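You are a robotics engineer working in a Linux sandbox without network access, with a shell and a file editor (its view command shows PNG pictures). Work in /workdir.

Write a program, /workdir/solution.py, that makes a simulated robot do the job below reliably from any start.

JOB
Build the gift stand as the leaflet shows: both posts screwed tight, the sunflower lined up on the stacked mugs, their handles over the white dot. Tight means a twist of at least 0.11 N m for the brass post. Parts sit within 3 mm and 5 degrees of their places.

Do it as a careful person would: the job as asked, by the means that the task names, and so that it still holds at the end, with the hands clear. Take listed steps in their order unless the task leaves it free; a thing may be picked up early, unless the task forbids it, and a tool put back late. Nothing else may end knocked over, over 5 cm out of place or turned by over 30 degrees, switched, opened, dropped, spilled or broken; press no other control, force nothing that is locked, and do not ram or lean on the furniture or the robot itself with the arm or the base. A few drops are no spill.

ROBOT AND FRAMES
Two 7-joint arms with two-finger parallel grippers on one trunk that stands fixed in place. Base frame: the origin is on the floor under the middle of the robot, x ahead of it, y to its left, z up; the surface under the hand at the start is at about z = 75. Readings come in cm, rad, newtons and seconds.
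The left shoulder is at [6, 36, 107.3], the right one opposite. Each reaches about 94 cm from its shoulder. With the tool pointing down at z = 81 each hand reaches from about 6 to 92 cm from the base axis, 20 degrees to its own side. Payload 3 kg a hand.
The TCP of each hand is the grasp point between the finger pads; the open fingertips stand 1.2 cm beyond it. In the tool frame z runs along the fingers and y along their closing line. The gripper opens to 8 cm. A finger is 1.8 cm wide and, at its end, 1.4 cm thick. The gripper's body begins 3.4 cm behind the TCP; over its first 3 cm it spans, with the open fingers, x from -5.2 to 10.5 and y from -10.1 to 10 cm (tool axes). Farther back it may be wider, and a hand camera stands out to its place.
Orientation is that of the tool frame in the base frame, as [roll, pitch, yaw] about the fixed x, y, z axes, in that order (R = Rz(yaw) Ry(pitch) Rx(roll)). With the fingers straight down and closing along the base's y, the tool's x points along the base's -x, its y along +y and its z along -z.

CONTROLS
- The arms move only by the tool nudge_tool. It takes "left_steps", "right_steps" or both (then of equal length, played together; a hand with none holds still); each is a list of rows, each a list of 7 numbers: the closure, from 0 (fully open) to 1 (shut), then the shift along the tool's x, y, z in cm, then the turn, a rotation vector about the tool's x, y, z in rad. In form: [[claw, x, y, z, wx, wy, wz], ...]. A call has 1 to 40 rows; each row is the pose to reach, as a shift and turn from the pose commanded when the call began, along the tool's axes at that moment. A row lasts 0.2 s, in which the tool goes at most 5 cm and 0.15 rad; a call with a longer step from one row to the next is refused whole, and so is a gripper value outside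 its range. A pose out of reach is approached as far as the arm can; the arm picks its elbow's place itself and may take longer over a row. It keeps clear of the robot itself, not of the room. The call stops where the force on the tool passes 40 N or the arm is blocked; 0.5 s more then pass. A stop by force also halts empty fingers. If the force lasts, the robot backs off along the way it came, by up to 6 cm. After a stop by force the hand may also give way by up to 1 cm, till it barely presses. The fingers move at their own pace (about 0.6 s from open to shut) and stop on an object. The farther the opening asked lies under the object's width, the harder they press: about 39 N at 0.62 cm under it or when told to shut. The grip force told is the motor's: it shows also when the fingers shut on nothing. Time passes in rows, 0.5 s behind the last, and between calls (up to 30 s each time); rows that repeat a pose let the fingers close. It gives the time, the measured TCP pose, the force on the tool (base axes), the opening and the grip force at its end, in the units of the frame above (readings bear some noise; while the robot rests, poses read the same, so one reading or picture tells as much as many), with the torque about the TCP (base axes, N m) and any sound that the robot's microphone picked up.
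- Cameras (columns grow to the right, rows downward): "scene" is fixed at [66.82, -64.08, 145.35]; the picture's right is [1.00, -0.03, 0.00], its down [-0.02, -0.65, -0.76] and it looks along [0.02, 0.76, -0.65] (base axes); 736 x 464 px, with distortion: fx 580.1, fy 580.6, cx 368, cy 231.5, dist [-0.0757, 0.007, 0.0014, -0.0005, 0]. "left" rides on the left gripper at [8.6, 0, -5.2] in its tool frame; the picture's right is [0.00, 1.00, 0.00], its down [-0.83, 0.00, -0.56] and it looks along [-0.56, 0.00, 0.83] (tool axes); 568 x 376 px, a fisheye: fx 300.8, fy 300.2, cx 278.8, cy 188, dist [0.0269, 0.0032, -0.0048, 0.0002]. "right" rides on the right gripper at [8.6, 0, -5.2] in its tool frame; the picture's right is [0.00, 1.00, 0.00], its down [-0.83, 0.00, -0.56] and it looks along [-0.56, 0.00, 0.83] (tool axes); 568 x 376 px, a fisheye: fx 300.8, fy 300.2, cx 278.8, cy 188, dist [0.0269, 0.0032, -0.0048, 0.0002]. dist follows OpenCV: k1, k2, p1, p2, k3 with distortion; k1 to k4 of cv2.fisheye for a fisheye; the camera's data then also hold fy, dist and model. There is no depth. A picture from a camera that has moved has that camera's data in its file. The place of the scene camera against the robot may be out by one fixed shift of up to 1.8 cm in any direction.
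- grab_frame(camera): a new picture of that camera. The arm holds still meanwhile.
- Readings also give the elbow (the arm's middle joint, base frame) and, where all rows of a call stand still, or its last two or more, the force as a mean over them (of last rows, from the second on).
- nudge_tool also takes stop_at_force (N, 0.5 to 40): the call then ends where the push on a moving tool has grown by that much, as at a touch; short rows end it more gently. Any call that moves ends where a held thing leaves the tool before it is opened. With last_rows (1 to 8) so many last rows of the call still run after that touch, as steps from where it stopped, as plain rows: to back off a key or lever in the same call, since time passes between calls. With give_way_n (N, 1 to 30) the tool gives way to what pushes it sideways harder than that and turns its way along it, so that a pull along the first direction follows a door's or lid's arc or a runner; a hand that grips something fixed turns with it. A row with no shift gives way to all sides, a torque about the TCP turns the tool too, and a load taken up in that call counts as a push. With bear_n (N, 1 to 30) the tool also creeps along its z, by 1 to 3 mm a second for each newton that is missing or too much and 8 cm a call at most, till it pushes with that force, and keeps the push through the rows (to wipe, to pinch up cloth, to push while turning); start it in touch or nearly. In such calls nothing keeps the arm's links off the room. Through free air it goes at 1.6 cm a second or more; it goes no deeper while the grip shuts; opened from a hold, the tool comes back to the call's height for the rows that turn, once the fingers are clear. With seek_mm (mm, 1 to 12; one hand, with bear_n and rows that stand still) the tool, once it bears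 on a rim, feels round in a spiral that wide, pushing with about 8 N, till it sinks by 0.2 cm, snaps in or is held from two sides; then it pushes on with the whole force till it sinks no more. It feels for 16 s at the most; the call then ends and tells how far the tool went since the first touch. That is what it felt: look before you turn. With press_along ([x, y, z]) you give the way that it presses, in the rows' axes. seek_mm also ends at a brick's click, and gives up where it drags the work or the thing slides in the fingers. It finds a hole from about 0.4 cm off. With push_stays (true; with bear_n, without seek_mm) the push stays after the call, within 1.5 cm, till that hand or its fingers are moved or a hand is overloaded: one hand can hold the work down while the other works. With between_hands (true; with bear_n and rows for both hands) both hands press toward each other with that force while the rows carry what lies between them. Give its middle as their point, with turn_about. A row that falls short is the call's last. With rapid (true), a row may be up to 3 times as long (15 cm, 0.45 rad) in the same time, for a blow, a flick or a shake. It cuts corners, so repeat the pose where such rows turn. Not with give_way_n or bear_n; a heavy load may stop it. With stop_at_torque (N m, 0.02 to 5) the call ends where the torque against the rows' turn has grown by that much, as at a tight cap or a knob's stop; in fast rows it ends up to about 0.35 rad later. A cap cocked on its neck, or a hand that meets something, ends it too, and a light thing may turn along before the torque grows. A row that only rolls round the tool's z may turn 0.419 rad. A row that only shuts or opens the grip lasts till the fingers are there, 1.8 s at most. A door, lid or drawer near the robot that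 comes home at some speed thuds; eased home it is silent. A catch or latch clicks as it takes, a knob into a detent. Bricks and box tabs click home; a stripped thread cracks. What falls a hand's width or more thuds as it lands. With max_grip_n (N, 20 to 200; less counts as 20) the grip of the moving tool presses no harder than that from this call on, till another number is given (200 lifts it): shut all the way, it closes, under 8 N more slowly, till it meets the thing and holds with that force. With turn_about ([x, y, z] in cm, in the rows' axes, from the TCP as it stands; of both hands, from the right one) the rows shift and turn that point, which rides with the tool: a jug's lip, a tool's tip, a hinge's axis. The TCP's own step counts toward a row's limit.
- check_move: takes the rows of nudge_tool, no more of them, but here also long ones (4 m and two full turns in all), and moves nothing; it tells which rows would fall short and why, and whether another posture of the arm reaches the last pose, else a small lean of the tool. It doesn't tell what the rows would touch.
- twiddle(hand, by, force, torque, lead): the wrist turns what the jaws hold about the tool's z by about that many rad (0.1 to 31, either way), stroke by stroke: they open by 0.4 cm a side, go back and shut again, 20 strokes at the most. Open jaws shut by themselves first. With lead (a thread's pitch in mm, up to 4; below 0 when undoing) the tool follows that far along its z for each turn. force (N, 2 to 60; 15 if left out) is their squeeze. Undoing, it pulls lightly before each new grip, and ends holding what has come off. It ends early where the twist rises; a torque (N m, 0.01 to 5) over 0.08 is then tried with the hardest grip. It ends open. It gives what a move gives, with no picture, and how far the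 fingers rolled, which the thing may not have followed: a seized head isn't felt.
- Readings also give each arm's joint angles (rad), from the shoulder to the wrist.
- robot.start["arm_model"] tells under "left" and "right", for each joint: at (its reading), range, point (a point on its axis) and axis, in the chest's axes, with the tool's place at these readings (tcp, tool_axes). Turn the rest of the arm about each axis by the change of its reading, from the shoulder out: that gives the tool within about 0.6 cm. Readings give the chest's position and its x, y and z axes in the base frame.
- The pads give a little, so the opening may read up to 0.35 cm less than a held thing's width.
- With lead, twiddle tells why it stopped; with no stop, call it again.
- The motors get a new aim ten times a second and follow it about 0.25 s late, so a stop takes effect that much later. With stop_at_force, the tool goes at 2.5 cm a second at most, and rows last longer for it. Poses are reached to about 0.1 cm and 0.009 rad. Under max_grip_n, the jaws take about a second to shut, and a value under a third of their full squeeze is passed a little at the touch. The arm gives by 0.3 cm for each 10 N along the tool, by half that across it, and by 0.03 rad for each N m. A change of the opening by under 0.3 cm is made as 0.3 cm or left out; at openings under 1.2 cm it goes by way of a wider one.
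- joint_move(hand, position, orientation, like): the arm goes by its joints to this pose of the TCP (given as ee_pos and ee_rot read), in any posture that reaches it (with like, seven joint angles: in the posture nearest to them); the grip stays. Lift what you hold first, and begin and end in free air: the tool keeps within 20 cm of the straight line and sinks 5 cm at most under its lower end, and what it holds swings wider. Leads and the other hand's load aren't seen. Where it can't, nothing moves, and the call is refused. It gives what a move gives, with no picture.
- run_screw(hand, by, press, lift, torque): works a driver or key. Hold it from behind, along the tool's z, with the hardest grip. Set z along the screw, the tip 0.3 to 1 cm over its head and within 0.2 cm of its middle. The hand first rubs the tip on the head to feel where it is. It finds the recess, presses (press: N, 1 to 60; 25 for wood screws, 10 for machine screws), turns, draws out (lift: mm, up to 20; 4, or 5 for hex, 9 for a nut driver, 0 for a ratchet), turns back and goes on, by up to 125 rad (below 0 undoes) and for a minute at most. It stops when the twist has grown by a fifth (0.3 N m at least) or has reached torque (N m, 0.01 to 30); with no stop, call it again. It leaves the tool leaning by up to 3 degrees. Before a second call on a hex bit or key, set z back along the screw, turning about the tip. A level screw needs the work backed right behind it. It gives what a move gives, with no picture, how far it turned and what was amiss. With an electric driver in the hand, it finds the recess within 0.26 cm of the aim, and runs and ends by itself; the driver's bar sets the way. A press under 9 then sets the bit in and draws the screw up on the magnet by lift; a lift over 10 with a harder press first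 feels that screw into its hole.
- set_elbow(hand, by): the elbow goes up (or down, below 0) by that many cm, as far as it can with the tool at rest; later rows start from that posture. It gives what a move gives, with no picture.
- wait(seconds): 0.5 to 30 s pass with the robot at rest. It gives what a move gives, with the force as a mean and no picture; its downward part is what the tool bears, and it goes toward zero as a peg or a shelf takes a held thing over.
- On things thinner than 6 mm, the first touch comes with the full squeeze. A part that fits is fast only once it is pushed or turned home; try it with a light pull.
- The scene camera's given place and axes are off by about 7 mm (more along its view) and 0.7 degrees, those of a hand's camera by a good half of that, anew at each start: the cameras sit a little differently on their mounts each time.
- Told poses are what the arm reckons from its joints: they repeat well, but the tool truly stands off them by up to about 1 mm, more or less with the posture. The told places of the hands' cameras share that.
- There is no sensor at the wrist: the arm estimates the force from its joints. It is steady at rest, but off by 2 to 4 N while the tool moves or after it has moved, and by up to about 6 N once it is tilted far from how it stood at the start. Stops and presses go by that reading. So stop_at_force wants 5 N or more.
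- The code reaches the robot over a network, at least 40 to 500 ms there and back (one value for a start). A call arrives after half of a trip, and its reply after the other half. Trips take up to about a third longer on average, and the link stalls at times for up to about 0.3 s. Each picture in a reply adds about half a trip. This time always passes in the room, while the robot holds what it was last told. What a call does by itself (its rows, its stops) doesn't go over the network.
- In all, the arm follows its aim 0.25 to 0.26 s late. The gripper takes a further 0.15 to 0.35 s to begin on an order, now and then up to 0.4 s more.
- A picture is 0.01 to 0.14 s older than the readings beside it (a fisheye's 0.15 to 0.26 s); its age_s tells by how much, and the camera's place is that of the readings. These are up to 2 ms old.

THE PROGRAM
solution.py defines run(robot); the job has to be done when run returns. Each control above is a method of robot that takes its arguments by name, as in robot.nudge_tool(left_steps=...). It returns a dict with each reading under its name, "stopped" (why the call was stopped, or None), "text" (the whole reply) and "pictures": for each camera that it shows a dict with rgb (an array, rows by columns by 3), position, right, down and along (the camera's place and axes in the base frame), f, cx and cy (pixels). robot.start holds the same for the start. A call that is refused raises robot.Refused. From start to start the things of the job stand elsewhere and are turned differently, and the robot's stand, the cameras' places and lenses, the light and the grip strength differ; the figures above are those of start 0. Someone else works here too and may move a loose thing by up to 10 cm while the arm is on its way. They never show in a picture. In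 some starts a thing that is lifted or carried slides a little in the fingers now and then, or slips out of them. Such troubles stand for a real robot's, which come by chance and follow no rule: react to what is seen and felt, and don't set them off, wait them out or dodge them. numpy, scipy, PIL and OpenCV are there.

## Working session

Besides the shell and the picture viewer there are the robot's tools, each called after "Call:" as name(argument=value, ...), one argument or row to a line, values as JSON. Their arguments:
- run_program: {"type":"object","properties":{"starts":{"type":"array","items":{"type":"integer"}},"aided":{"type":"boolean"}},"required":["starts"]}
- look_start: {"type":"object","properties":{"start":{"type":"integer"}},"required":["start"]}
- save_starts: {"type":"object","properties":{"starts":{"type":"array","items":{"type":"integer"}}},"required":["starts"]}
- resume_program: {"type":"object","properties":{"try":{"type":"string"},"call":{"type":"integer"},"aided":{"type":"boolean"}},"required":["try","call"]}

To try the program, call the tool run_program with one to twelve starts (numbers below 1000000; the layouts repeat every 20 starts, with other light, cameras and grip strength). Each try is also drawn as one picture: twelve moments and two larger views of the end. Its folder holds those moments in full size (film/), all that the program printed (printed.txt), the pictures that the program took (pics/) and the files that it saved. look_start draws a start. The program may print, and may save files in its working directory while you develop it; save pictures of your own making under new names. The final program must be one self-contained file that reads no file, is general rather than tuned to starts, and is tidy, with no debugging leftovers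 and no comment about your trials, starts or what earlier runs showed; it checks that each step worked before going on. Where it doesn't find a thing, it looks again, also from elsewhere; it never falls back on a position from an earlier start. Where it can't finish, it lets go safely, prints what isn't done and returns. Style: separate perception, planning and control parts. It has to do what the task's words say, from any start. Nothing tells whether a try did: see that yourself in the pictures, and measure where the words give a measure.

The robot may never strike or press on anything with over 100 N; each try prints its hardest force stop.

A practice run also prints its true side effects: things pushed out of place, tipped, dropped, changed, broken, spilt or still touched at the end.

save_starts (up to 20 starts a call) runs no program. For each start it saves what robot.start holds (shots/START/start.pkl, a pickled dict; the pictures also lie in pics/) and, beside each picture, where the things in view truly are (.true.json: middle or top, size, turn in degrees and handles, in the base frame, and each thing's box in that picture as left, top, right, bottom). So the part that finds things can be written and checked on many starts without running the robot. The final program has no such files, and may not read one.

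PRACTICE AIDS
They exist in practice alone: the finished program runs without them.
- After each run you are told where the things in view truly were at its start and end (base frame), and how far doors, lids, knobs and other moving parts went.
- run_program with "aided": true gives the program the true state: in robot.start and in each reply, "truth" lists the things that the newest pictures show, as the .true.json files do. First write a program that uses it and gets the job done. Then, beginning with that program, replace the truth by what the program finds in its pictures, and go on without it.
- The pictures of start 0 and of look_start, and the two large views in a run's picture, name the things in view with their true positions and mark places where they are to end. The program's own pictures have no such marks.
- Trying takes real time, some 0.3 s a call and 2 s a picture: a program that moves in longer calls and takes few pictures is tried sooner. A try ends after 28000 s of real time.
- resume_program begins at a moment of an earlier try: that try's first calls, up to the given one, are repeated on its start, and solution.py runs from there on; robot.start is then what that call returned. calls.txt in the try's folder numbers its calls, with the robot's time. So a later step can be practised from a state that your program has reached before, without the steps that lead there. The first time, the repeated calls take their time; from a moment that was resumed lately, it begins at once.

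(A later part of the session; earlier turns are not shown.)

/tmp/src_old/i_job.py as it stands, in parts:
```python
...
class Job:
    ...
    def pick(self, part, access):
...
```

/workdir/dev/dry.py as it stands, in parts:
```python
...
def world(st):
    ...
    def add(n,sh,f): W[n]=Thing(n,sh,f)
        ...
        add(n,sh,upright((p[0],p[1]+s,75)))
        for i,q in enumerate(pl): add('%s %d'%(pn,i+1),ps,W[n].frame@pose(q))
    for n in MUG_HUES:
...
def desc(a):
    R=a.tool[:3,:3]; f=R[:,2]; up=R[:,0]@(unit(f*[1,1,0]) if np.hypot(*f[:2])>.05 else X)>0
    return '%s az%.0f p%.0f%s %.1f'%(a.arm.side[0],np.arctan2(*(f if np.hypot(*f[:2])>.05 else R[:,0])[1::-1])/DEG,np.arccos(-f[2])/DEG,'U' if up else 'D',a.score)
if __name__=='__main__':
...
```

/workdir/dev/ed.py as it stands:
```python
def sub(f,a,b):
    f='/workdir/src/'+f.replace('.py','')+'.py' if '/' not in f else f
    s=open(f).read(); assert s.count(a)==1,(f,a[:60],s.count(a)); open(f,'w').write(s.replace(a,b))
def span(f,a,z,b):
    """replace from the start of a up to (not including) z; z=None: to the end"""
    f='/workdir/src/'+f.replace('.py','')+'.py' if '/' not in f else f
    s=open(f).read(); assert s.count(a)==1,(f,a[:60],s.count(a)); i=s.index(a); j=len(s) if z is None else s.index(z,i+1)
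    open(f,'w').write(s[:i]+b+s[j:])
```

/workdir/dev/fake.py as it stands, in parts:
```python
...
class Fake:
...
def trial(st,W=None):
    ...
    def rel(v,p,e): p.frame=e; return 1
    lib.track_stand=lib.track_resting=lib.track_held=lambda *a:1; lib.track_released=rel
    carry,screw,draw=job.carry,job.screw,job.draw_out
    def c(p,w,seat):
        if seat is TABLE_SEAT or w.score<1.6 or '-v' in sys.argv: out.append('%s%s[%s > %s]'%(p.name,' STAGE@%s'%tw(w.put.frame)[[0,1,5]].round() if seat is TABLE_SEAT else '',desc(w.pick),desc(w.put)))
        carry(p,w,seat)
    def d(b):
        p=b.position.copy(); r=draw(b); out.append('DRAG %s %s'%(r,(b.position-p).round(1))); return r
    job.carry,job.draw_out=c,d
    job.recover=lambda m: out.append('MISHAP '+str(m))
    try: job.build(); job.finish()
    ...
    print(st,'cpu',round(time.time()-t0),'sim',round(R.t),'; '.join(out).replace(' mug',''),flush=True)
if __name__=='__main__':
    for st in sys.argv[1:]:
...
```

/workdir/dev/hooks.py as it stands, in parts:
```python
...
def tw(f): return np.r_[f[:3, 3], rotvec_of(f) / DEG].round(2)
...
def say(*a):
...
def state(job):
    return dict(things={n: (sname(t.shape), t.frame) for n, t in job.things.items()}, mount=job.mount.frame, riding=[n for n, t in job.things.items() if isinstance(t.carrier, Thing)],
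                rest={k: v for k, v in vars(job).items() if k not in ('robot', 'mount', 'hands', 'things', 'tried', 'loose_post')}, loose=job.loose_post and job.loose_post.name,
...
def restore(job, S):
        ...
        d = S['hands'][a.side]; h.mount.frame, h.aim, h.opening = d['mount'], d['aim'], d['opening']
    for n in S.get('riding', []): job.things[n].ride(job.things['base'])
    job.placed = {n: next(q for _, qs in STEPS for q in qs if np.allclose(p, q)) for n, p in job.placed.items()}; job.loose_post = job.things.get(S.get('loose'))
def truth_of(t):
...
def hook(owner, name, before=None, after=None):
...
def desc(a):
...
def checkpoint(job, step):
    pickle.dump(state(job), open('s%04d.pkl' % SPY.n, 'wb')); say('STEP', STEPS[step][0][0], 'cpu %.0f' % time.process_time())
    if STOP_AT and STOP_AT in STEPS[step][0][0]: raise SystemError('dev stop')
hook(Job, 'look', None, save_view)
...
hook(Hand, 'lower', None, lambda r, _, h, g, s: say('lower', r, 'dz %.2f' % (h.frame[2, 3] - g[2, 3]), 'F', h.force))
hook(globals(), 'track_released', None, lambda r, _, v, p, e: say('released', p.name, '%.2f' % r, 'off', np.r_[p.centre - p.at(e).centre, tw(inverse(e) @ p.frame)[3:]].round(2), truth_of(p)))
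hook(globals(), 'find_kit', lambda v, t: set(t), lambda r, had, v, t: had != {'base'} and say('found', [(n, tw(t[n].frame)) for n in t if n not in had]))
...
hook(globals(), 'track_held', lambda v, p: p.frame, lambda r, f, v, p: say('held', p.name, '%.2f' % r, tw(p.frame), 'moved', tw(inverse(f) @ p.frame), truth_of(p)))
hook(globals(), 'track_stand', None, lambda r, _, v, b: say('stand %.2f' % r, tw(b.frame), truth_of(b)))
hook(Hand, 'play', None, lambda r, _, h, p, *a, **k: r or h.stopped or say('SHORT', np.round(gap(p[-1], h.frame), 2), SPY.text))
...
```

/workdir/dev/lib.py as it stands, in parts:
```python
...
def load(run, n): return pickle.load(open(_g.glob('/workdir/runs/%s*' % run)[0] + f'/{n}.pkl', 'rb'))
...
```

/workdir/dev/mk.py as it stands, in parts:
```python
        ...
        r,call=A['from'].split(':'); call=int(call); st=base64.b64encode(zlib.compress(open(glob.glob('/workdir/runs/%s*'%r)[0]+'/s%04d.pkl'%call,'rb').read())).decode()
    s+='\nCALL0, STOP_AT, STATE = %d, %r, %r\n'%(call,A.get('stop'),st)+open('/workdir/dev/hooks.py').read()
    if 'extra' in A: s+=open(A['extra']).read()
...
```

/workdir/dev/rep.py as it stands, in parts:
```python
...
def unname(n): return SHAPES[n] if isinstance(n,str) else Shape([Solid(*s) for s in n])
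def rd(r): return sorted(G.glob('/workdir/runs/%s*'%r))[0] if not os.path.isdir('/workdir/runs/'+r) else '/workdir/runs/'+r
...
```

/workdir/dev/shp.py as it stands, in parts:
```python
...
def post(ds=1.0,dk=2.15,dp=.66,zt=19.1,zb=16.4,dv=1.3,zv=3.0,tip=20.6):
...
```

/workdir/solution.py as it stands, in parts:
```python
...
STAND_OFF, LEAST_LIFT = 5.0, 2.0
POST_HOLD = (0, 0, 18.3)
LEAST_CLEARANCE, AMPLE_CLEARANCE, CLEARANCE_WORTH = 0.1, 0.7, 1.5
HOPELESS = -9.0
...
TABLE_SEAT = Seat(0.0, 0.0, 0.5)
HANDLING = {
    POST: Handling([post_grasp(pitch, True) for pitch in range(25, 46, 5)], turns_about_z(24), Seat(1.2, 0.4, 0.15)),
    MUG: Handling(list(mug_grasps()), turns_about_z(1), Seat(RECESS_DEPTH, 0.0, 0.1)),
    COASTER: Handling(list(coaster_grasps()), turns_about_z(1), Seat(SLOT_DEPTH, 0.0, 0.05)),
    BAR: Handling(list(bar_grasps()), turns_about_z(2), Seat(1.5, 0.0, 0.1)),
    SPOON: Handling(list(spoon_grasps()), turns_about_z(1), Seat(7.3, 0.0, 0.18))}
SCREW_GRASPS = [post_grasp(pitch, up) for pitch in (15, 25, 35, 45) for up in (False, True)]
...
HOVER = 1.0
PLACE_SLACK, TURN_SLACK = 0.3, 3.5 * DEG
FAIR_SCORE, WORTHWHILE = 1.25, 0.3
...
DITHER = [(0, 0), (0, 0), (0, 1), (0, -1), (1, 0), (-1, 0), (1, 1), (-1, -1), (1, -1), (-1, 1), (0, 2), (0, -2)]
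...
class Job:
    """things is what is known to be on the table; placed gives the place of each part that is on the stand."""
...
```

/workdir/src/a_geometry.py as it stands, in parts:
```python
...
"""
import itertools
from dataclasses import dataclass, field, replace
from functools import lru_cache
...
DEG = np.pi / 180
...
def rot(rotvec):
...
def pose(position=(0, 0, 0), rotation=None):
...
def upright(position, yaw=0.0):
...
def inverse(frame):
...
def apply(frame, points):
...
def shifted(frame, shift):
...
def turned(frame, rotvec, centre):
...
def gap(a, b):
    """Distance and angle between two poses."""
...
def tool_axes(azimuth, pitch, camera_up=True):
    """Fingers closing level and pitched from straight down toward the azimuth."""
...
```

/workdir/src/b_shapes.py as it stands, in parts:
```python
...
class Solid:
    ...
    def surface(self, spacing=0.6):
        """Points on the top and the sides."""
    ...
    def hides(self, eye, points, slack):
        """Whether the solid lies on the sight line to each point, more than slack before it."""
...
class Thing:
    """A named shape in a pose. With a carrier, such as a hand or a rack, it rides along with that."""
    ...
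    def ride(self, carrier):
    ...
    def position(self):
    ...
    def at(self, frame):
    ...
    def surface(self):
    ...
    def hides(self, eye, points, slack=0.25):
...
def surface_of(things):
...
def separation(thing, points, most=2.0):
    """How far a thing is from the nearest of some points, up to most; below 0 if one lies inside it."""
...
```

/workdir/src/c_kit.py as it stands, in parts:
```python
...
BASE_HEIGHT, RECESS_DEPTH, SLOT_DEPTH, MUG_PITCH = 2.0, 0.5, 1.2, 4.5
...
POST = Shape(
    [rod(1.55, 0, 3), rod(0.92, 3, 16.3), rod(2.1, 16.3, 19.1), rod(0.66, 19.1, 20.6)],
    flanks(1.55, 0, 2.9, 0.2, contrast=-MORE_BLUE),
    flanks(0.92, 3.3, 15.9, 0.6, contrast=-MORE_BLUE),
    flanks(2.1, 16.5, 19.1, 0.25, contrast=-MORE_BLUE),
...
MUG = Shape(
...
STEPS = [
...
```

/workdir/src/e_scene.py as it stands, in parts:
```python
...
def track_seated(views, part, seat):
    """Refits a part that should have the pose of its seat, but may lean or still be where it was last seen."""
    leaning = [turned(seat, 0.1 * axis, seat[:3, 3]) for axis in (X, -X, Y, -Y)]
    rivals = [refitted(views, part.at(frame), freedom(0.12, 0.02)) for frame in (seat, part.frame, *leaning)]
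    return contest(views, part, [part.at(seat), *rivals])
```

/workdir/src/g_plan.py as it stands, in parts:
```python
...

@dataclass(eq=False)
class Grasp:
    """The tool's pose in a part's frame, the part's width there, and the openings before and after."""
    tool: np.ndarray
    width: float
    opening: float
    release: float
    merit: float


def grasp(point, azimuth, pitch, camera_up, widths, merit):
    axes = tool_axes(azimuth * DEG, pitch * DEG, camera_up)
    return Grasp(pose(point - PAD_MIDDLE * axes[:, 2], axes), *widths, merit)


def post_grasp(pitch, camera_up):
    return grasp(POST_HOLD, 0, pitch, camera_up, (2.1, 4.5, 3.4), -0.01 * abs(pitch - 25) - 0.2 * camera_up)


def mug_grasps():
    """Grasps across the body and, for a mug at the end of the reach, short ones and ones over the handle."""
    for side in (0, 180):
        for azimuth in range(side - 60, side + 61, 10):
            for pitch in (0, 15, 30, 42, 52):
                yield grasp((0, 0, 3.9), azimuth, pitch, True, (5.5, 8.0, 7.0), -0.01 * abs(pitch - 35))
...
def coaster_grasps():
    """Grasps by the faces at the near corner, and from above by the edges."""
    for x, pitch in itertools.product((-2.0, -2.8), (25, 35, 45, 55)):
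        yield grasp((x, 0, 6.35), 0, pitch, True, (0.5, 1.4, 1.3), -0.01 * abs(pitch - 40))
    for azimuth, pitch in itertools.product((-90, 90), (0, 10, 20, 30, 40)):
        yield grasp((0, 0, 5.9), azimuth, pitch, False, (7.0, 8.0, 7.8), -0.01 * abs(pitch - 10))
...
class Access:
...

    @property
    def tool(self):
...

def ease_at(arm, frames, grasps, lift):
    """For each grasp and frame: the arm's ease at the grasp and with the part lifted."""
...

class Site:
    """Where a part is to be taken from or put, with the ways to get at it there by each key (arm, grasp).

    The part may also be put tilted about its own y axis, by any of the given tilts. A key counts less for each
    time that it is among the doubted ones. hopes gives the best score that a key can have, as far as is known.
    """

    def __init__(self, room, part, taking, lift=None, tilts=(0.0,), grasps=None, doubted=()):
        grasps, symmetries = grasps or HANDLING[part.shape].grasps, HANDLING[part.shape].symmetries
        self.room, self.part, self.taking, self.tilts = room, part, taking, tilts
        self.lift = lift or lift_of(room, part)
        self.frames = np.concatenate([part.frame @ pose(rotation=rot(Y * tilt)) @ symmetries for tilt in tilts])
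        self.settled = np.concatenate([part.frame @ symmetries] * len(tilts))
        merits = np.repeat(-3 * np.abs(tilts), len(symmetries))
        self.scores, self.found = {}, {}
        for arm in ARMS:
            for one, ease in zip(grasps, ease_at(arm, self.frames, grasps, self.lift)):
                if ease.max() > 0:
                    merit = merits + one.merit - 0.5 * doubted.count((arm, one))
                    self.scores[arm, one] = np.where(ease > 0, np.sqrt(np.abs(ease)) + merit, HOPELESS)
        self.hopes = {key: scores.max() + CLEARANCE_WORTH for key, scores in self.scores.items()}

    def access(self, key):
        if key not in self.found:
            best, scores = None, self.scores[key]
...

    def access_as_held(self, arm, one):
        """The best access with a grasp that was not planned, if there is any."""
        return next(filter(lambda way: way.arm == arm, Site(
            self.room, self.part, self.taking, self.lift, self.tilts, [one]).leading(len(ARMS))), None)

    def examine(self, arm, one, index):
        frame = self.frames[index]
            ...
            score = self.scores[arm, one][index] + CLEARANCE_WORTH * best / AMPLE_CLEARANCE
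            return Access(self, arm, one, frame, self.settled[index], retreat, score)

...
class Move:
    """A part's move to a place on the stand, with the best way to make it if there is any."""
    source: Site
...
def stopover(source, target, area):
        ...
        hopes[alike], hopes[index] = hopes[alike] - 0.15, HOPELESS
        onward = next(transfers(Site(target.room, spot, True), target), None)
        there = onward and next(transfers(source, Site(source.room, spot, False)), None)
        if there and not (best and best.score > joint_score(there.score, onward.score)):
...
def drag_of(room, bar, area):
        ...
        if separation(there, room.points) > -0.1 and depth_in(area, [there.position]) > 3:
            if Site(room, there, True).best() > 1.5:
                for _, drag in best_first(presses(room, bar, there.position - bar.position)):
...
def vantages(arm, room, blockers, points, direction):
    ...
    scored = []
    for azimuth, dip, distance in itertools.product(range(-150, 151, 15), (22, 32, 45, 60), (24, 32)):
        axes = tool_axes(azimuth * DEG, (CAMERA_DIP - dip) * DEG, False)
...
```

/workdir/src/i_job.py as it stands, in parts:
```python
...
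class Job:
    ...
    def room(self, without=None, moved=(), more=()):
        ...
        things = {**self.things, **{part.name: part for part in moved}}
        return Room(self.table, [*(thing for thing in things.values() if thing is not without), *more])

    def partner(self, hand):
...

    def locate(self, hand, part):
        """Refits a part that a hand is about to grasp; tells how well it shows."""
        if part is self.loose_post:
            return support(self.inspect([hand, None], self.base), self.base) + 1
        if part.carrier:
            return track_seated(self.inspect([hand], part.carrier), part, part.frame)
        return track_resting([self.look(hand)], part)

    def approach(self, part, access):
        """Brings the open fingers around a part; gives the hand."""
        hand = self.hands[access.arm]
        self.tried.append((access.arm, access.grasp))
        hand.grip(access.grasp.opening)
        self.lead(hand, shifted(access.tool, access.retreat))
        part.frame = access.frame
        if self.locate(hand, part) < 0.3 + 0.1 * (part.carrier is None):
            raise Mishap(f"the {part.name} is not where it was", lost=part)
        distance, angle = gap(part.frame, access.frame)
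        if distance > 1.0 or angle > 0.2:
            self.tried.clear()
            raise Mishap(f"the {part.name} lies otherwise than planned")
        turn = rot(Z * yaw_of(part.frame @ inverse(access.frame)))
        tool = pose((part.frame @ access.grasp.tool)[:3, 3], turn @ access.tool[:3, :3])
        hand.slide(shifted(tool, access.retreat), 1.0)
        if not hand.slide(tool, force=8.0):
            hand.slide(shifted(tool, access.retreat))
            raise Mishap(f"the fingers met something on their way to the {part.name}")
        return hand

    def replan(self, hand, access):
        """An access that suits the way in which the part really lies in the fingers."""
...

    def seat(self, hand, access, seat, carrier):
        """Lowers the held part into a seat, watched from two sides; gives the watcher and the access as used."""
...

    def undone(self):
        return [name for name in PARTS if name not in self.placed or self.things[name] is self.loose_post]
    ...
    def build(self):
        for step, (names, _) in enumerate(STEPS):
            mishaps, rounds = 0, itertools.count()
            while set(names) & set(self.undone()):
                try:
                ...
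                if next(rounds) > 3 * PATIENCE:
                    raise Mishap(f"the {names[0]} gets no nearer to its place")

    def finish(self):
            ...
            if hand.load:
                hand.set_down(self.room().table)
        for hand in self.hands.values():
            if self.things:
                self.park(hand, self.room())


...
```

```bash
cd /workdir && cat > /tmp/e4.py <<'EOF'
from ed import *
sub('a_geometry','import itertools\n','import contextlib\nimport itertools\n')
span('g_plan','@dataclass\nclass Access','def ease_at','''@dataclass
class Access:
    """A way for an arm to get at a part at a site, with the shift from there to the stand-off.

    Against the site, the part is held in the pose held, and settles into the pose alike when it is let go.
    """
    site: object
    arm: Arm
    grasp: Grasp
    held: np.ndarray
    alike: np.ndarray
    retreat: np.ndarray
    score: float

    @property
    def frame(self):
        return self.site.part.frame @ self.held

    @property
    def tool(self):
        return self.frame @ self.grasp.tool


''')
span('g_plan','class Site:','    def access(self, key):','''class Site:
    """Where a part is to be put into a seat, or else taken from, with the ways to get at it by each key (arm, grasp).

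    The part may also be put tilted about its own y axis, by any of the given tilts. A key counts less for each
    time that it is among the doubted ones. hopes gives the best score that a key can have, as far as is known.
    """

    def __init__(self, room, part, seat=None, tilts=(0.0,), grasps=None, doubted=(), lift=None):
        grasps, symmetries = grasps or HANDLING[part.shape].grasps, HANDLING[part.shape].symmetries
        self.room, self.part, self.taking, self.tilts = room, replace(part), seat is None, tilts
        self.lift = lift or (seat.rim + HOVER if seat else lift_of(room, part))
        self.seat = seat or Seat(self.lift - HOVER, 0.0, 0.12, 0.05)
        self.variants = [(pose(rotation=rot(Y * tilt)) @ alike, alike) for tilt in tilts for alike in symmetries]
        self.frames = part.frame @ np.array(self.variants)[:, 0]
        merits = np.repeat(-3 * np.abs(tilts), len(symmetries))
        self.scores, self.found = {}, {}
        for arm in ARMS:
            for one, ease in zip(grasps, ease_at(arm, self.frames, grasps, self.lift)):
                if ease.max() > 0:
                    merit = merits + one.merit - 0.5 * doubted.count((arm, one))
                    self.scores[arm, one] = np.where(ease > 0, np.sqrt(np.abs(ease)) + merit, HOPELESS)
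        self.hopes = {key: scores.max() + CLEARANCE_WORTH for key, scores in self.scores.items()}

''')
span('g_plan','    def access_as_held','    def examine','''    def access_as_held(self, arm, one):
        """The best way, if any, to put the part here with a grasp that was not planned."""
        site = Site(self.room, self.part, self.seat, self.tilts, [one])
        return site.access((arm, one)) if (arm, one) in site.scores else None

''')
sub('g_plan','Access(self, arm, one, frame, self.settled[index], retreat, score)','Access(self, arm, one, *self.variants[index], retreat, score)')
sub('g_plan','Site(target.room, spot, True)','Site(target.room, spot)')
sub('g_plan','Site(source.room, spot, False)','Site(source.room, spot, TABLE_SEAT)')
sub('g_plan','Site(room, there, True)','Site(room, there)')
span('g_plan','''    """A part's move to a place on the stand''','''    @property''','''    """A part's move to its place, with the best way to make it if there is any."""
    part: Thing
    source: Site
    target: Site
    way: Transfer

''')
sub('e_scene','''    leaning = [turned(seat, 0.1 * axis, seat[:3, 3]) for axis in (X, -X, Y, -Y)]
    rivals = [refitted(views, part.at(frame), freedom(0.12, 0.02)) for frame in (seat, part.frame, *leaning)]
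''','''    askew = [turned(seat, sign * turn, seat[:3, 3]) for turn in (0.1 * X, 0.1 * Y, 0.2 * Z) for sign in (1, -1)]
    loose = freedom(0.12, (0.02, 0.02, 0.1))
    rivals = [refitted(views, part.at(frame), loose) for frame in (seat, part.frame, *askew)]
''')
sub('i_job','''        return Room(self.table, [*(thing for thing in things.values() if thing is not without), *more])
''','''        return Room(self.table, [*(things[name] for name in things if not without or name != without.name), *more])
''')
span('i_job','    def locate(self','    def replan','''    def locate(self, hand, part):
        """Refits a part that a hand is about to grasp; a post on its stud goes by the stand alone."""
        views = self.inspect([hand], part.carrier)
        if part is not self.loose_post:
            if track_seated(views, part, part.frame) < 0.3 if part.carrier else track_resting(views, part) < 0.4:
                raise Mishap(f"the {part.name} is not where it was", lost=part)

    def approach(self, part, access):
        """Brings the open fingers around a part; gives the hand."""
        hand, planned = self.hands[access.arm], access.frame
        self.tried.append((access.arm, access.grasp))
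        hand.grip(access.grasp.opening)
        self.lead(hand, shifted(access.tool, access.retreat))
        part.frame = planned
        self.locate(hand, part)
        distance, angle = gap(part.frame, planned)
        if distance > 1.0 or angle > 0.2:
            self.tried.clear()
            raise Mishap(f"the {part.name} lies otherwise than planned")
        access.site.part.frame = part.frame @ inverse(access.held)
        hand.slide(shifted(access.tool, access.retreat), 1.0)
        if not hand.slide(access.tool, force=8.0):
            hand.slide(shifted(access.tool, access.retreat))
            raise Mishap(f"the fingers met something on their way to the {part.name}")
        return hand

''')
span('i_job','    def seat(self','    def undone','''    def insert(self, hand, access):
        """Lowers the held part into its seat, watched from two sides; gives the watcher and the access as used."""
        part, seat, hover, watcher = hand.load, access.site.seat, access.site.lift * Z, None

        def tool(shift):
            return shifted(access.frame, shift) @ inverse(part.local)

        def astray():
            distance, angle = gap(hand.aim, tool(hover))
            return distance > 0.7 or angle > 0.06

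        for offset in DITHER:
            if astray():
                self.lead(hand, tool(hover))
                watcher = self.watch(hand, access)
            if track_held(self.inspect([hand, watcher], access.site.part.carrier), part) < 0.3:
                raise Mishap(f"the {part.name} does not show in the fingers")
            access = self.replan(hand, access)
            if not astray():
                if hand.lower(tool([*np.multiply(offset, seat.play), 0]), seat):
                    return watcher, access
                hand.slide(tool(hover), 0.4, 2 * TOUCH_FORCE)
        raise Mishap(f"the {part.name} does not go into its seat")

    def put(self, hand, access):
        """Seats the held part, lets go of it, and looks whether it sits there."""
        part, site = hand.load, access.site
        watcher, access = self.insert(hand, access)
        hand.release(access.grasp.release, access.retreat)
        part.ride(site.part.carrier)
        views = self.inspect([hand, watcher], part.carrier)
        seated = part.at(shifted(site.part.frame @ access.alike, site.seat.rest * Z))
        if track_seated(views, part, seated.frame) < 0.35:
            raise Mishap(f"the {part.name} did not stay where it was put", lost=part)
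        off = np.linalg.norm(part.centre - seated.centre) > PLACE_SLACK or gap(part.frame, seated.frame)[1] > TURN_SLACK
        part.frame = part.frame @ inverse(access.alike)
        if off and part.carrier:
            raise Mishap(f"the {part.name} sits off its place")

    def put_back(self, hand, access):
        """Puts the held part where it was taken from or, failing that, sets it down there by feel."""
        part = hand.load
        try:
            track_held([self.look(hand), self.look()], part)
            self.put(hand, self.replan(hand, access))
        except Mishap:
            if not hand.load:
                raise
            self.lead(hand, shifted(access.tool, (access.site.lift + SLIDE_ROOM) * Z))
            hand.set_down(self.table)
            raise Mishap(f"the {part.name} had to be set down", lost=part) from None

    def carry(self, part, way):
        """Takes a part and puts it; if that fails with the part in the hand, puts it back."""
        hand, grasp = self.approach(part, way.pick), way.pick.grasp
        hand.grip(0.0)
        if abs(hand.width - grasp.width + 0.1) > 0.35:
            hand.release(grasp.opening, way.pick.retreat)
            raise Mishap(f"the fingers did not get hold of the {part.name}")
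        hand.take(part, grasp)
        try:
            if not hand.slide(shifted(hand.aim, way.pick.site.lift * Z), force=15.0):
                raise Mishap(f"the {part.name} did not come free")
            self.put(hand, way.put)
        except Mishap:
            if hand.load:
                self.put_back(hand, way.pick)
            raise
        self.tried.clear()

    def screw(self, post):
        """Runs a post down its thread, and strokes on until the fingers slip on it with more twist than is asked."""
        arc = stroke_of(Site(self.room(post), post, grasps=SCREW_GRASPS, doubted=self.tried, lift=0.1))
        if not arc:
            raise Mishap(f"no arm can turn the {post.name}")
        hand = self.approach(post, arc[0])
        path = [turned(hand.aim, -Z * STROKE_STEP * index, apply(post.frame, POST_HOLD))
                for index in range(2 * len(arc) - 1)]
        while len(path) > 5 and not hand.reaches(path):
            path = path[:-2]
        try:
            tight = hand.tighten(path, arc[0].grasp)
        finally:
            hand.release(arc[0].grasp.opening, min(arc, key=lambda way: gap(way.tool, hand.frame)[1]).retreat)
        if not tight:
            raise Mishap(f"the {post.name} did not get tight")
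        post.local, self.loose_post = self.placed[post.name], None
        self.tried.clear()
        self.inspect([hand], self.base)

    def draw_out(self, bar):
        """Drags a bar that no grasp gets at to where one does; tells whether there was a way to."""
        drag = drag_of(self.room(bar), bar, self.area)
        if drag:
            hand = self.hands[drag.arm]
            hand.grip(0.0)
            self.lead(hand, shifted(drag.tool, STAND_OFF * Z))
            hand.drag(drag)
            bar.frame = shifted(bar.frame, drag.shift)
            if track_resting([self.look(hand), self.look()], bar) < 0.4:
                raise Mishap("the bar did not follow the fingers", lost=bar)
        return drag is not None

    # The leaflet's steps

    def places(self, step):
        """A step's places that are still free, each as a part in it."""
        like, taken = self.things[step.names[0]], [self.placed[name] for name in step.names if name in self.placed]
        return [Thing(like.name, like.shape, place, self.things[step.carrier])
                for place in step.places if not any(place is other for other in taken)]

    def source(self, part, moved=()):
        return Site(self.room(part, moved), part, doubted=self.tried)

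    def target(self, part, place, moved=()):
        tilts = np.array((0, -3, -6) if part.shape is BAR else (0,)) * DEG
        return Site(self.room(part, moved), place, HANDLING[part.shape].seat, tilts)

    def moves(self, parts, places, moved=()):
        """For each of the places, the best move of each of some like parts to it."""
        sources = {part: self.source(part, moved) for part in parts}
        targets = [self.target(parts[0], place, moved) for place in places]
        return [[Move(part, source, target, next(transfers(source, target), None)) for part, source in sources.items()]
                for target in targets]

    def next_move(self, parts, places):
        """The best move to the hardest place or, of the last two, the first of the best pair of moves."""
        def pair_score(move):
            last = self.moves([part for part in parts if part is not move.part],
                              [place for place in places if place.local is not move.target.part.local],
                              [move.part.at(move.target.part.frame)])[0][0]
            return joint_score(move.score, last.score), move.score

        table = self.moves(parts, places)
        if len(parts) == 2:
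            return max(itertools.chain(*table), key=lambda move: (move.way is not None, *pair_score(move)))
        return min((max(row, key=lambda move: move.score) for row in table), key=lambda move: move.score)

    def stage(self, part, source, target, score):
        """Moves a part to a spot from where it goes to the target with a clearly better score, if there is one."""
        way = stopover(source, target, self.area)
        if way and way.score > score + WORTHWHILE:
            self.carry(part, way)
            return True

    def make_way(self, step):
        """Moves to a stopover each later part that would be hard to get at once a step's parts are on the stand."""
        coming = [self.things[name].at(place.frame) for name, place in zip(step.names, self.places(step))]
        for later in STEPS[STEPS.index(step) + 1:]:
            part = self.things[later.names[0]]
            if part.shape in (MUG, BAR) and (score := self.source(part, coming).best()) < FAIR_SCORE:
                if (source := self.source(part)).best() > score + WORTHWHILE:
                    self.stage(part, source, self.target(part, self.places(later)[0], coming), score)

    def advance(self, move):
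        """Brings a part to its place or, where it is hard to get there, nearer to that."""
        part, place = move.part, move.target.part.local
        if move.score < FAIR_SCORE and part.shape in (MUG, BAR):
            if self.stage(part, move.source, move.target, move.score):
                return
        if not move.way:
            if part.shape is BAR and self.draw_out(part):
                return
            raise Mishap(f"no grasp brings the {part.name} to its place")
        self.carry(part, move.way)
        self.placed[part.name] = place
        if part.shape is POST:
            self.loose_post, part.local = part, shifted(place, move.target.seat.rest * Z)

    def work_on(self, step):
        if self.loose_post:
            self.screw(self.loose_post)
            return
        parts = [self.things[name] for name in step.names if name not in self.placed]
        if len(parts) == len(step.names):
            self.make_way(step)
        self.advance(self.next_move(parts, self.places(step)))

''')
sub('i_job','''        for step, (names, _) in enumerate(STEPS):
            mishaps, rounds = 0, itertools.count()
            while set(names) & set(self.undone()):''','''        for step in STEPS:
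            mishaps, rounds = 0, itertools.count()
            while set(step.names) & set(self.undone()):''')
sub('i_job','the {names[0]} gets','the {step.names[0]} gets')
sub('i_job','''                hand.set_down(self.room().table)
        for hand in self.hands.values():
            if self.things:
                self.park(hand, self.room())
''','''                hand.set_down(self.table)
        for hand in self.hands.values():
            self.park(hand)
''')
sub('c_kit','@dataclass\nclass Step','@dataclass(eq=False)\nclass Step')
# ---- dev
H='/workdir/dev/hooks.py'
sub(H,"riding=[n for n, t in job.things.items() if isinstance(t.carrier, Thing)]","riding={n: t.carrier.name for n, t in job.things.items() if isinstance(t.carrier, Thing)}")
sub(H,"    for n in S.get('riding', []): job.things[n].ride(job.things['base'])\n","    for n, c in S['riding'].items(): job.things[n].ride(job.things[c])\n")
sub(H,"for _, qs in STEPS for q in qs if","for st in STEPS for q in st.places if")
sub(H,"say('STEP', STEPS[step][0][0],","say('STEP', step.names[0],")
sub(H,"STOP_AT in STEPS[step][0][0]","STOP_AT in step.names[0]")
sub(H,"hook(globals(), 'track_released', None,","hook(Job, 'watch', None, lambda r, _, j, h, a: say('watch', r and ((r.frame @ CAMERA)[:3, 3] - h.load.centre).round()))\nhook(globals(), 'track_seated', None,")
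sub(H,"say('released', p.name","say('seated', p.name")
sub(H,"hook(globals(), 'track_stand', None, lambda r, _, v, b: say('stand %.2f' % r, tw(b.frame), truth_of(b)))","hook(globals(), 'track_carrier', lambda v, b: b.frame, lambda r, f, v, b: say('carrier', b.name, '%.2f' % r, tw(b.frame), 'moved', tw(inverse(f) @ b.frame)[[0, 1, 2, 5]], [x.offset.frame[:3, 3] for x in v[1:]], truth_of(b)))\nhook(globals(), 'contest', lambda v, p, rs: [round(evidence(v, r)) for r in rs], lambda r, e, v, p, rs: say('contest', e))")
F='/workdir/dev/fake.py'
sub(F,"lib.track_stand=lib.track_resting=lib.track_held=lambda *a:1; lib.track_released=rel","lib.track_carrier=lib.track_resting=lib.track_held=lambda *a:1; lib.track_seated=rel")
sub(F,"def c(p,w,seat):","def c(p,w):\n        seat=w.put.site.seat")
sub(F,"carry(p,w,seat)","carry(p,w)")
sub(F,"    job.carry,job.draw_out=c,d\n","""    job.carry,job.draw_out=c,d; watch=job.watch
    def wa(h,a):
        r=watch(h,a)
        if not r or '-v' in sys.argv: out.append('W(%s)'%(r and ((r.frame@CAMERA)[:3,3]-h.load.centre).round() if r else h.load.name))
        return r
    job.watch=wa
""")
sub('/workdir/dev/dry.py',"add('%s %d'%(pn,i+1),ps,W[n].frame@pose(q))","W['%s %d'%(pn,i+1)]=Thing('%s %d'%(pn,i+1),ps,pose(q),W[n])")
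span('/workdir/dev/dry.py',"if __name__",None,"")
EOF
./py /tmp/e4.py; cat /tmp/surv.txt | cut -c1-330; time ./py dev/fake.py 0 -v
```

```text
027_start0 True 1.00 21 cpu 132 [] min [(0.43, 'coaster 2')] ['spoon 3 [0.05 0.02 0.01] 2.6 0.3']
027_start1 True 1.00 21 cpu 120 [] min [(0.58, 'coaster 3')] ['spoon 4 [ 0.03 -0.05 -0.03] 2.8 0.0']
027_start2 True 0.99 21 cpu 122 [] min [(0.52, 'coaster 2')] ['spoon 3 [-0.01 -0.04 -0.08] 3.3 0.4', 'spoon 4 [ 0.   -0.04 -0.08] 2.9 0.2']
0 cpu 60 sim 1148 post 1[r az75 p45U 2.1 > r az15 p45U 1.8]; W([-8. 29. 10.]); post 2[r az-15 p30U 2.2 > r az15 p30U 2.2]; W([-8. 29. 10.]); green[l az-61 p42U 2.0 > l az40 p42U 2.0]; W(green); teal[r az-20 p60U 1.9 > r az-30 p60U 1.9]; W([ 0. 23. 21.]); blue STAGE@[ 80.  26. -90.][l az35 p30U 2.4 > l az-80 p30U 2.4]; W([-19. -19.  16.]); blue[l az40 p42U 2.4 > l az40 p42U 2.0]; W(blue); orange[l az17 p42U 2.1 > l az40 p42U 2.0]; W(orange); coaster 1[l az0 p45U 1.9 > l az0 p45U 2.2]; W([ -0. -30.  10.]); coaster 2[l az-90 p20D 2.4 > l az-90 p20D 2.4]; W([-19. -19.  15.]); coaster 3[l az-90 p10D 2.5 > l az-90 p10D 2.5]; W([-19. -19.  15.]); coaster 4[r az90 p10D 2.5 > r az90 p10D 2.4]; W([-19.  19.  15.]); bar[l az-90 p40U 2.1 > l az-83 p40U 1.6]; W([-22.  -0.   7.]); spoon 1[r az0 p25D 2.0 > r az0 p25D 2.0]; W([-15.  26.   8.]); spoon 4[r az0 p25D 2.0 > r az0 p25D 1.2]; W([-15.  26.   8.]); spoon 2[l az0 p25D 2.5 > l az0 p25D 2.5]; W([-15. -26.   8.]); spoon 3[l az0 p25D 2.5 > l az0 p25D 1.4]; W([-15. -26.   8.])
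real	1m1.103s
user	0m59.719s
sys	0m0.302s
```

```bash
cd /workdir && cat > /tmp/t1.py <<'EOF'
from fake import *
W=world(0); R=Fake(); job=R.job=Job(R); job.things.update(W)
job.things['leaflet']=Thing('leaflet',LEAFLET,pose((99,job.base.position[1],75),rot(Y*LEAFLET_LEAN)))
for n,p in zip(STEPS[0].names,STEPS[0].places): W[n].carrier=W['base']; W[n].local=p; job.placed[n]=p
mv=job.next_move([W['green mug']],job.places(STEPS[1])); a=mv.way.put; print(desc(a))
h=job.hands[a.arm]; h.frame=h.aim=shifted(a.tool,3.5*Z); h.width=5.5; m=W['green mug']; h.load=m; m.carrier=h; m.local=inverse(a.grasp.tool)
po=h.arm.posture(h.frame); print(po.flange,po.wrist,po.elbow)
w=job.partner(h); tool=a.tool
room=job.room(more=[*h.parts(),*h.parts(tool),*h.parts(shifted(tool,a.retreat))]); pts=surface_of([m,m.at(a.frame)])[::5]
bl=[*h.parts(),*(t for t in W.values() if t is not m)]
for dist in (24,32,42):
 for dip in (22,32,45,60):
  o=[]
  for az in range(-60,151,15):
    axes=tool_axes(az*DEG,(56-dip)*DEG,False); s=axes@CAMERA[:3,2]; eye=pts.mean(0)-dist*s; t=pose(eye-axes@CAMERA[:3,3],axes)
    e=w.arm.posture(t).ease
    if e>.25:
        ap=min(separation(p,room.points,4) for p in w.arm.parts(t,8.)); sh=1-np.any([x.hides(eye,pts) for x in bl],axis=0).mean()
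        if ap>2: o.append('%d:%.0f/%.0f/%.1f'%(az,ap,room.margins(w.arm,t,8.)[1],sh))
  print(dist,dip,*o)
EOF
./py /tmp/t1.py
```

```text
l az40 p42U 2.0
[69.76 -5.51 99.47] [ 65.22   1.94 100.65] [ 33.52  20.17 114.97]
24 22
24 32
24 45
24 60
32 22 90:2/16/0.8
32 32 90:2/20/0.4
32 45
32 60
42 22 30:4/20/0.6 45:4/20/0.7 60:4/20/0.7 75:4/20/0.8 90:4/20/0.8
42 32 75:4/26/0.6 90:4/26/0.4
42 45 75:3/31/0.1 90:4/31/0.0
42 60 0:4/35/0.0 15:3/35/0.0 30:4/35/0.0 45:4/35/0.0 60:4/35/0.0
```

```bash
cd /workdir && sed -i 's/(22, 32, 45, 60), (24, 32))/(22, 32, 45, 60), (24, 32, 42))/' src/g_plan.py && cat > /tmp/t2.py <<'EOF'
from rep import *
from evalp import true
S=pickle.load(open(rd('027_start7')+'/s0488.pkl','rb')); W={k:Thing(k,unname(s),f) for k,(s,f) in S['things'].items()}
for n,t in W.items():
    if 'spoon' not in n: print(n,tw(t.frame))
from fake import *
job=Job(Fake()); job.things.update(W); st=STEPS[5]
for pl in job.places(st):
    t=job.target(W['coaster 1'],pl); print(tw(pl.frame)[:3],[desc(a) for a in t.leading(4)], len(t.scores))
for n in st.names: print(n,[desc(a) for a in job.source(W[n]).leading(4)])
EOF
./py /tmp/t2.py; cat /tmp/surv.txt | cut -c1-230
```

```text
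base [82.76 13.74 76.93  0.    0.    1.63]
post rack [85.23 -6.98 74.97  0.    0.   -0.  ]
post 1 [86.21 18.84 76.93  0.    0.    1.63]
post 2 [86.5   8.84 76.93  0.    0.    1.63]
coaster rack [63.24  5.99 74.99  0.    0.   -0.04]
coaster 1 [63.3   1.05 75.4   0.1  -0.8   0.25]
coaster 2 [63.29  4.38 75.4   0.31 -0.71  0.13]
coaster 3 [63.26  7.71 75.39  0.62 -0.2  -0.22]
coaster 4 [63.26 10.96 75.39 -0.04 -0.25 -0.05]
orange mug [ 81.34  13.71  90.03  -0.49   0.38 -90.53]
green mug [ 81.38  13.7   76.42  -0.17   0.37 -88.78]
teal mug [ 81.4   13.71  80.91   0.22   0.2  -88.64]
blue mug [ 81.39  13.69  85.39  -0.45   0.86 -91.37]
bar [71.52 15.52 76.18  0.    0.   -0.8 ]
rest [71.52 15.52 76.18  0.    0.   -0.8 ]
leaflet [101.7   14.91  74.98   0.75  24.99  -3.38]
[80.94 21.29 75.73] ['l az-88 p20D 2.4', 'l az-88 p30D 2.3', 'l az-88 p40D 2.2', 'l az2 p35U 2.0'] 17
[81.37  6.09 75.73] ['r az2 p25U 1.4', 'r az2 p35U 1.3', 'r az2 p35U 2.3', 'r az2 p45U 2.2'] 20
[80.86 24.29 75.73] ['l az-88 p10D 2.5', 'l az92 p0D 2.4', 'l az-88 p20D 2.4', 'l az-88 p30D 2.3'] 17
[81.46  3.09 75.73] [] 19
coaster 1 ['l az-85 p10D 2.5', 'l az90 p1D 2.4', 'r az-90 p1U 2.4', 'r az88 p20D 1.9']
coaster 2 ['l az-86 p10D 2.5', 'l az90 p1D 2.4', 'r az-90 p1U 2.4', 'l az-88 p20D 2.4']
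coaster 3 ['l az-89 p9D 2.5', 'r az89 p11D 2.5', 'l az90 p1U 2.4', 'r az-90 p1D 2.4']
coaster 4 ['r az89 p10D 2.5', 'l az-89 p10D 2.5', 'l az90 p0U 2.4', 'r az-90 p0D 2.4']
027_start0 True 1.00 21 cpu 132 [] min [(0.43, 'coaster 2')] ['spoon 3 [0.05 0.02 0.01] 2.6 0.3']
027_start1 True 1.00 21 cpu 120 [] min [(0.58, 'coaster 3')] ['spoon 4 [ 0.03 -0.05 -0.03] 2.8 0.0']
027_start2 True 0.99 21 cpu 122 [] min [(0.52, 'coaster 2')] ['spoon 3 [-0.01 -0.04 -0.08] 3.3 0.4', 'spoon 4 [ 0.   -0.04 -0.08] 2.9 0.2']
027_start5 True 1.00 21 cpu 106 [] min [(0.62, 'coaster 2')] []
```

```bash
cd /workdir && cat >> /tmp/t2.py <<'EOF'
t=job.target(W['coaster 1'],job.places(st)[3])
for one in [*HANDLING[COASTER].grasps,*(grasp((0,0,z),90,p,False,(7.,8.,7.8),0) for z in (5.9,5.2) for p in (45,50,55))]:
  for arm in ARMS:
    tool=t.frames[0]@one.tool; e=ease_at(arm,t.frames,[one],t.lift)[0,0]
    if e>-.8 and arm.side=='right':
        ps=arm.parts(tool,one.release); near=sorted((round(min(separation(p,x.surface()) for p in ps),2),n) for n,x in W.items() if n!='coaster 1')[:2]
        print('X',arm.side[0],one.width,(one.tool[:3,3]).round(1),tool[:3,2].round(2),'ease %.2f'%e,near,'own %.2f'%separation(ps[0],t.part.surface()))
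EOF
./py /tmp/t2.py | grep '^X'
```

```text
X r 0.5 [-2.1  0.   6.6] [ 0.42  0.01 -0.91] ease 1.00 [(-0.21, 'blue mug'), (-0.01, 'teal mug')] own 0.40
X r 0.5 [-2.1  0.   6.6] [ 0.57  0.02 -0.82] ease 0.65 [(-0.3, 'spoon 4'), (0.23, 'blue mug')] own 0.40
X r 0.5 [-2.2  0.   6.5] [ 0.71  0.02 -0.71] ease 0.54 [(-0.38, 'spoon 4'), (-0.14, 'spoon 3')] own 0.40
X r 0.5 [-2.2  0.   6.5] [ 0.82  0.02 -0.57] ease 0.60 [(-0.56, 'spoon 3'), (-0.41, 'spoon 4')] own 0.40
X r 0.5 [-2.9  0.   6.6] [ 0.42  0.01 -0.91] ease 0.98 [(-0.19, 'spoon 4'), (0.35, 'blue mug')] own 0.40
X r 0.5 [-2.9  0.   6.6] [ 0.57  0.02 -0.82] ease 0.62 [(-0.36, 'spoon 4'), (0.87, 'spoon 3')] own 0.40
X r 0.5 [-3.   0.   6.5] [ 0.71  0.02 -0.71] ease 0.54 [(-0.38, 'spoon 4'), (-0.37, 'spoon 3')] own 0.40
X r 0.5 [-3.   0.   6.5] [ 0.82  0.02 -0.57] ease 0.61 [(-0.56, 'spoon 3'), (-0.4, 'spoon 4')] own 0.40
X r 7.0 [-0.  -0.1  6.1] [-0.01  0.34 -0.94] ease -0.72 [(2.0, 'bar'), (2.0, 'base')] own 0.40
X r 7.0 [-0.  -0.1  6.1] [-0.01  0.5  -0.87] ease -0.37 [(1.71, 'post rack'), (2.0, 'bar')] own 0.40
X r 7.0 [-0.  -0.2  6.1] [-0.02  0.64 -0.77] ease -0.15 [(-0.1, 'post rack'), (1.76, 'spoon 3')] own 0.40
X r 7.0 [-0.  -0.2  6.1] [-0.02  0.71 -0.71] ease -0.08 [(-0.98, 'post rack'), (0.92, 'spoon 3')] own 0.40
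X r 7.0 [-0.  -0.2  6.1] [-0.02  0.77 -0.64] ease -0.04 [(-1.28, 'post rack'), (0.04, 'spoon 3')] own 0.40
X r 7.0 [-0.  -0.2  6. ] [-0.02  0.82 -0.57] ease -0.03 [(-1.03, 'post rack'), (-0.83, 'spoon 4')] own 0.40
X r 7.0 [-0.  -0.2  5.4] [-0.02  0.71 -0.71] ease -0.12 [(-1.26, 'post rack'), (0.42, 'spoon 3')] own 0.40
X r 7.0 [-0.  -0.2  5.4] [-0.02  0.77 -0.64] ease -0.09 [(-1.13, 'post rack'), (-0.47, 'spoon 3')] own 0.40
X r 7.0 [-0.  -0.2  5.3] [-0.02  0.82 -0.57] ease -0.08 [(-1.4, 'spoon 4'), (-0.82, 'spoon 3')] own 0.40
```

```bash
cd /workdir && cat > /tmp/e5.py <<'EOF'
from ed import *
span('g_plan','''    for x, pitch in itertools.product((-2.0, -2.8), (25, 35, 45, 55)):''','''    for azimuth, pitch in itertools.product((-90, 90), (0, 10''','''    for (x, z), pitch in itertools.product(((-2.0, 6.35), (-2.8, 6.35), (-2.9, 6.8)), (20, 25, 35, 45, 55)):
        yield grasp((x, 0, z), 0, pitch, True, (0.5, 1.4, 1.3), -0.01 * abs(pitch - 40) - 0.5 * (z - 6.35))
''')
span('g_plan','@dataclass\nclass Handling','SCREW_GRASPS','''@dataclass
class Handling:
    """How a kind of part is held, which of its poses look alike, and how it is seated on the stand.

    The leeway lists, with their merits, the poses off its place in which it may be let go.
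    """
    grasps: list
    symmetries: np.ndarray
    seat: Seat
    leeway: list = field(default_factory=list)


TABLE_SEAT = Seat(0.0, 0.0, 0.5)
HANDLING = {
    POST: Handling([post_grasp(pitch, True) for pitch in range(25, 46, 5)], turns_about_z(24),
                   Seat(1.2, 0.4, 0.15, -0.1)),
    MUG: Handling(list(mug_grasps()), turns_about_z(1), Seat(RECESS_DEPTH, 0.0, 0.1)),
    COASTER: Handling(list(coaster_grasps()), turns_about_z(1), Seat(SLOT_DEPTH, 0.0, 0.05, 0.08),
                      [(pose(0.5 * Z, rot(X * lean * DEG)), -0.5 - 0.2 * abs(lean)) for lean in (0, -2, 2)]),
    BAR: Handling(list(bar_grasps()), turns_about_z(2), Seat(1.5, 0.0, 0.1),
                  [(pose(rotation=rot(Y * tilt * DEG)), 0.05 * tilt) for tilt in (-3, -6)]),
    SPOON: Handling(list(spoon_grasps()), turns_about_z(1), Seat(7.2, 0.0, 0.18, 0.12))}
''')
sub('g_plan','''    The part may also be put tilted about its own y axis, by any of the given tilts. A key counts less for each
    time that it is among the doubted ones. hopes gives the best score that a key can have, as far as is known.
''','''    A key counts less for each time that it is among the doubted ones.
    hopes gives the best score that a key can have, as far as is known.
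''')
sub('g_plan','seat=None, tilts=(0.0,), grasps','seat=None, leeway=(), grasps')
sub('g_plan','self.taking, self.tilts = room, replace(part), seat is None, tilts','self.taking, self.leeway = room, replace(part), seat is None, leeway')
span('g_plan','        self.variants = [','        self.scores, self.found','''        offsets, merits = zip((pose(), 0.0), *leeway)
        self.variants = [(offset @ alike, alike) for offset in offsets for alike in symmetries]
        self.frames, merits = part.frame @ np.array(self.variants)[:, 0], np.repeat(merits, len(symmetries))
''')
sub('g_plan','self.seat, self.tilts, [one]','self.seat, self.leeway, [one]')
sub('i_job','''        tilts = np.array((0, -3, -6) if part.shape is BAR else (0,)) * DEG
        return Site(self.room(part, moved), place, HANDLING[part.shape].seat, tilts)
''','''        return Site(self.room(part, moved), place, HANDLING[part.shape].seat, HANDLING[part.shape].leeway)
''')
sub('/workdir/dev/dry.py',"return '%s az%.0f p%.0f%s %.1f'%(","return ('~' if not np.allclose(a.held,a.alike) else '')+'%s az%.0f p%.0f%s %.1f'%(")
EOF
./py /tmp/e5.py; sed -i '/^t=job.target(W\[.coaster 1.\],job.places(st)\[3\])/,$d' /tmp/t2.py; cat >> /tmp/t2.py <<'EOF'
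for dx in (0,-.85):
  for dy in (0,-.24,-.6):
    W['base'].frame=upright(np.array([82.76+dx,13.74+dy,76.93]),.028*(dx==0))
    for n,p in [*zip(STEPS[0].names,STEPS[0].places),*((s.names[0],s.places[0]) for s in STEPS[1:5])]: W[n].frame=W['base'].frame@p
    t=job.target(W['coaster 1'],job.places(st)[3]); print('X',dx,dy,[(desc(a),a.grasp.tool[[0,2],3].round(1).tolist(),tw(a.held)[[2,3]].round(1).tolist()) for a in sorted(t.leading(14),key=lambda a:-a.score)[:2]])
EOF
./py /tmp/t2.py | grep '^X'; tail -n +5 /tmp/surv.txt | cut -c1-230
```

```text
X 0 0 [('~r az-3 p25U 0.4', [-3.0, 7.0], [0.5, -2.0]), ('~r az-3 p25U 0.3', [-2.9, 6.6], [0.5, -2.0])]
X 0 -0.24 [('~r az-3 p25U 0.3', [-3.0, 7.0], [0.5, -2.0]), ('~r az-3 p25U 0.3', [-2.9, 6.6], [0.5, -2.0])]
X 0 -0.6 [('~r az-3 p25U 0.3', [-3.0, 7.0], [0.5, -2.0]), ('~r az-3 p25U 0.3', [-2.9, 6.6], [0.5, -2.0])]
X -0.85 0 [('~r az-4 p25U 0.4', [-2.9, 6.6], [0.5, -2.0]), ('~r az-4 p25U 0.4', [-3.0, 7.0], [0.5, -2.0])]
X -0.85 -0.24 [('r az90 p30D 1.7', [-0.0, 6.1], [0.0, 0.0]), ('~r az90 p38D 0.5', [-0.0, 6.1], [0.5, -2.0])]
X -0.85 -0.6 [('r az90 p30D 1.7', [-0.0, 6.1], [0.0, 0.0]), ('~r az90 p38D 0.6', [-0.0, 6.1], [0.5, -2.0])]
027_start7 True 0.70 21 cpu 123 [] min [(0.56, 'coaster 2')] []
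```

```bash
cd /workdir && pkill -f surv.py; (./py dev/fake.py 7 > /tmp/f7.txt 2>&1 &); ./py dev/fake.py 15; sleep 5; cat /tmp/f7.txt; ./py dev/mk.py
```

```text
15 cpu 140 sim 1184 blue STAGE@[60. 12.  0.][l az7 p42U 2.1 > l az-150 p42U 2.4]; DRAG True [-2. -0.  0.]; bar[l az1 p40U 1.4 > ~l az-83 p40U 1.6]; spoon 4[r az0 p25D 2.0 > r az0 p25D 1.2]; spoon 3[l az0 p25D 2.5 > l az0 p25D 1.4]
7 cpu 73 sim 1186 blue STAGE@[79. 34. 45.][l az7 p30U 2.3 > l az-105 p30U 2.4]; spoon 2[l az0 p35D 2.1 > l az0 p35D 1.3]; spoon 4[l az0 p25D 2.5 > l az0 p25D 1.4]
```

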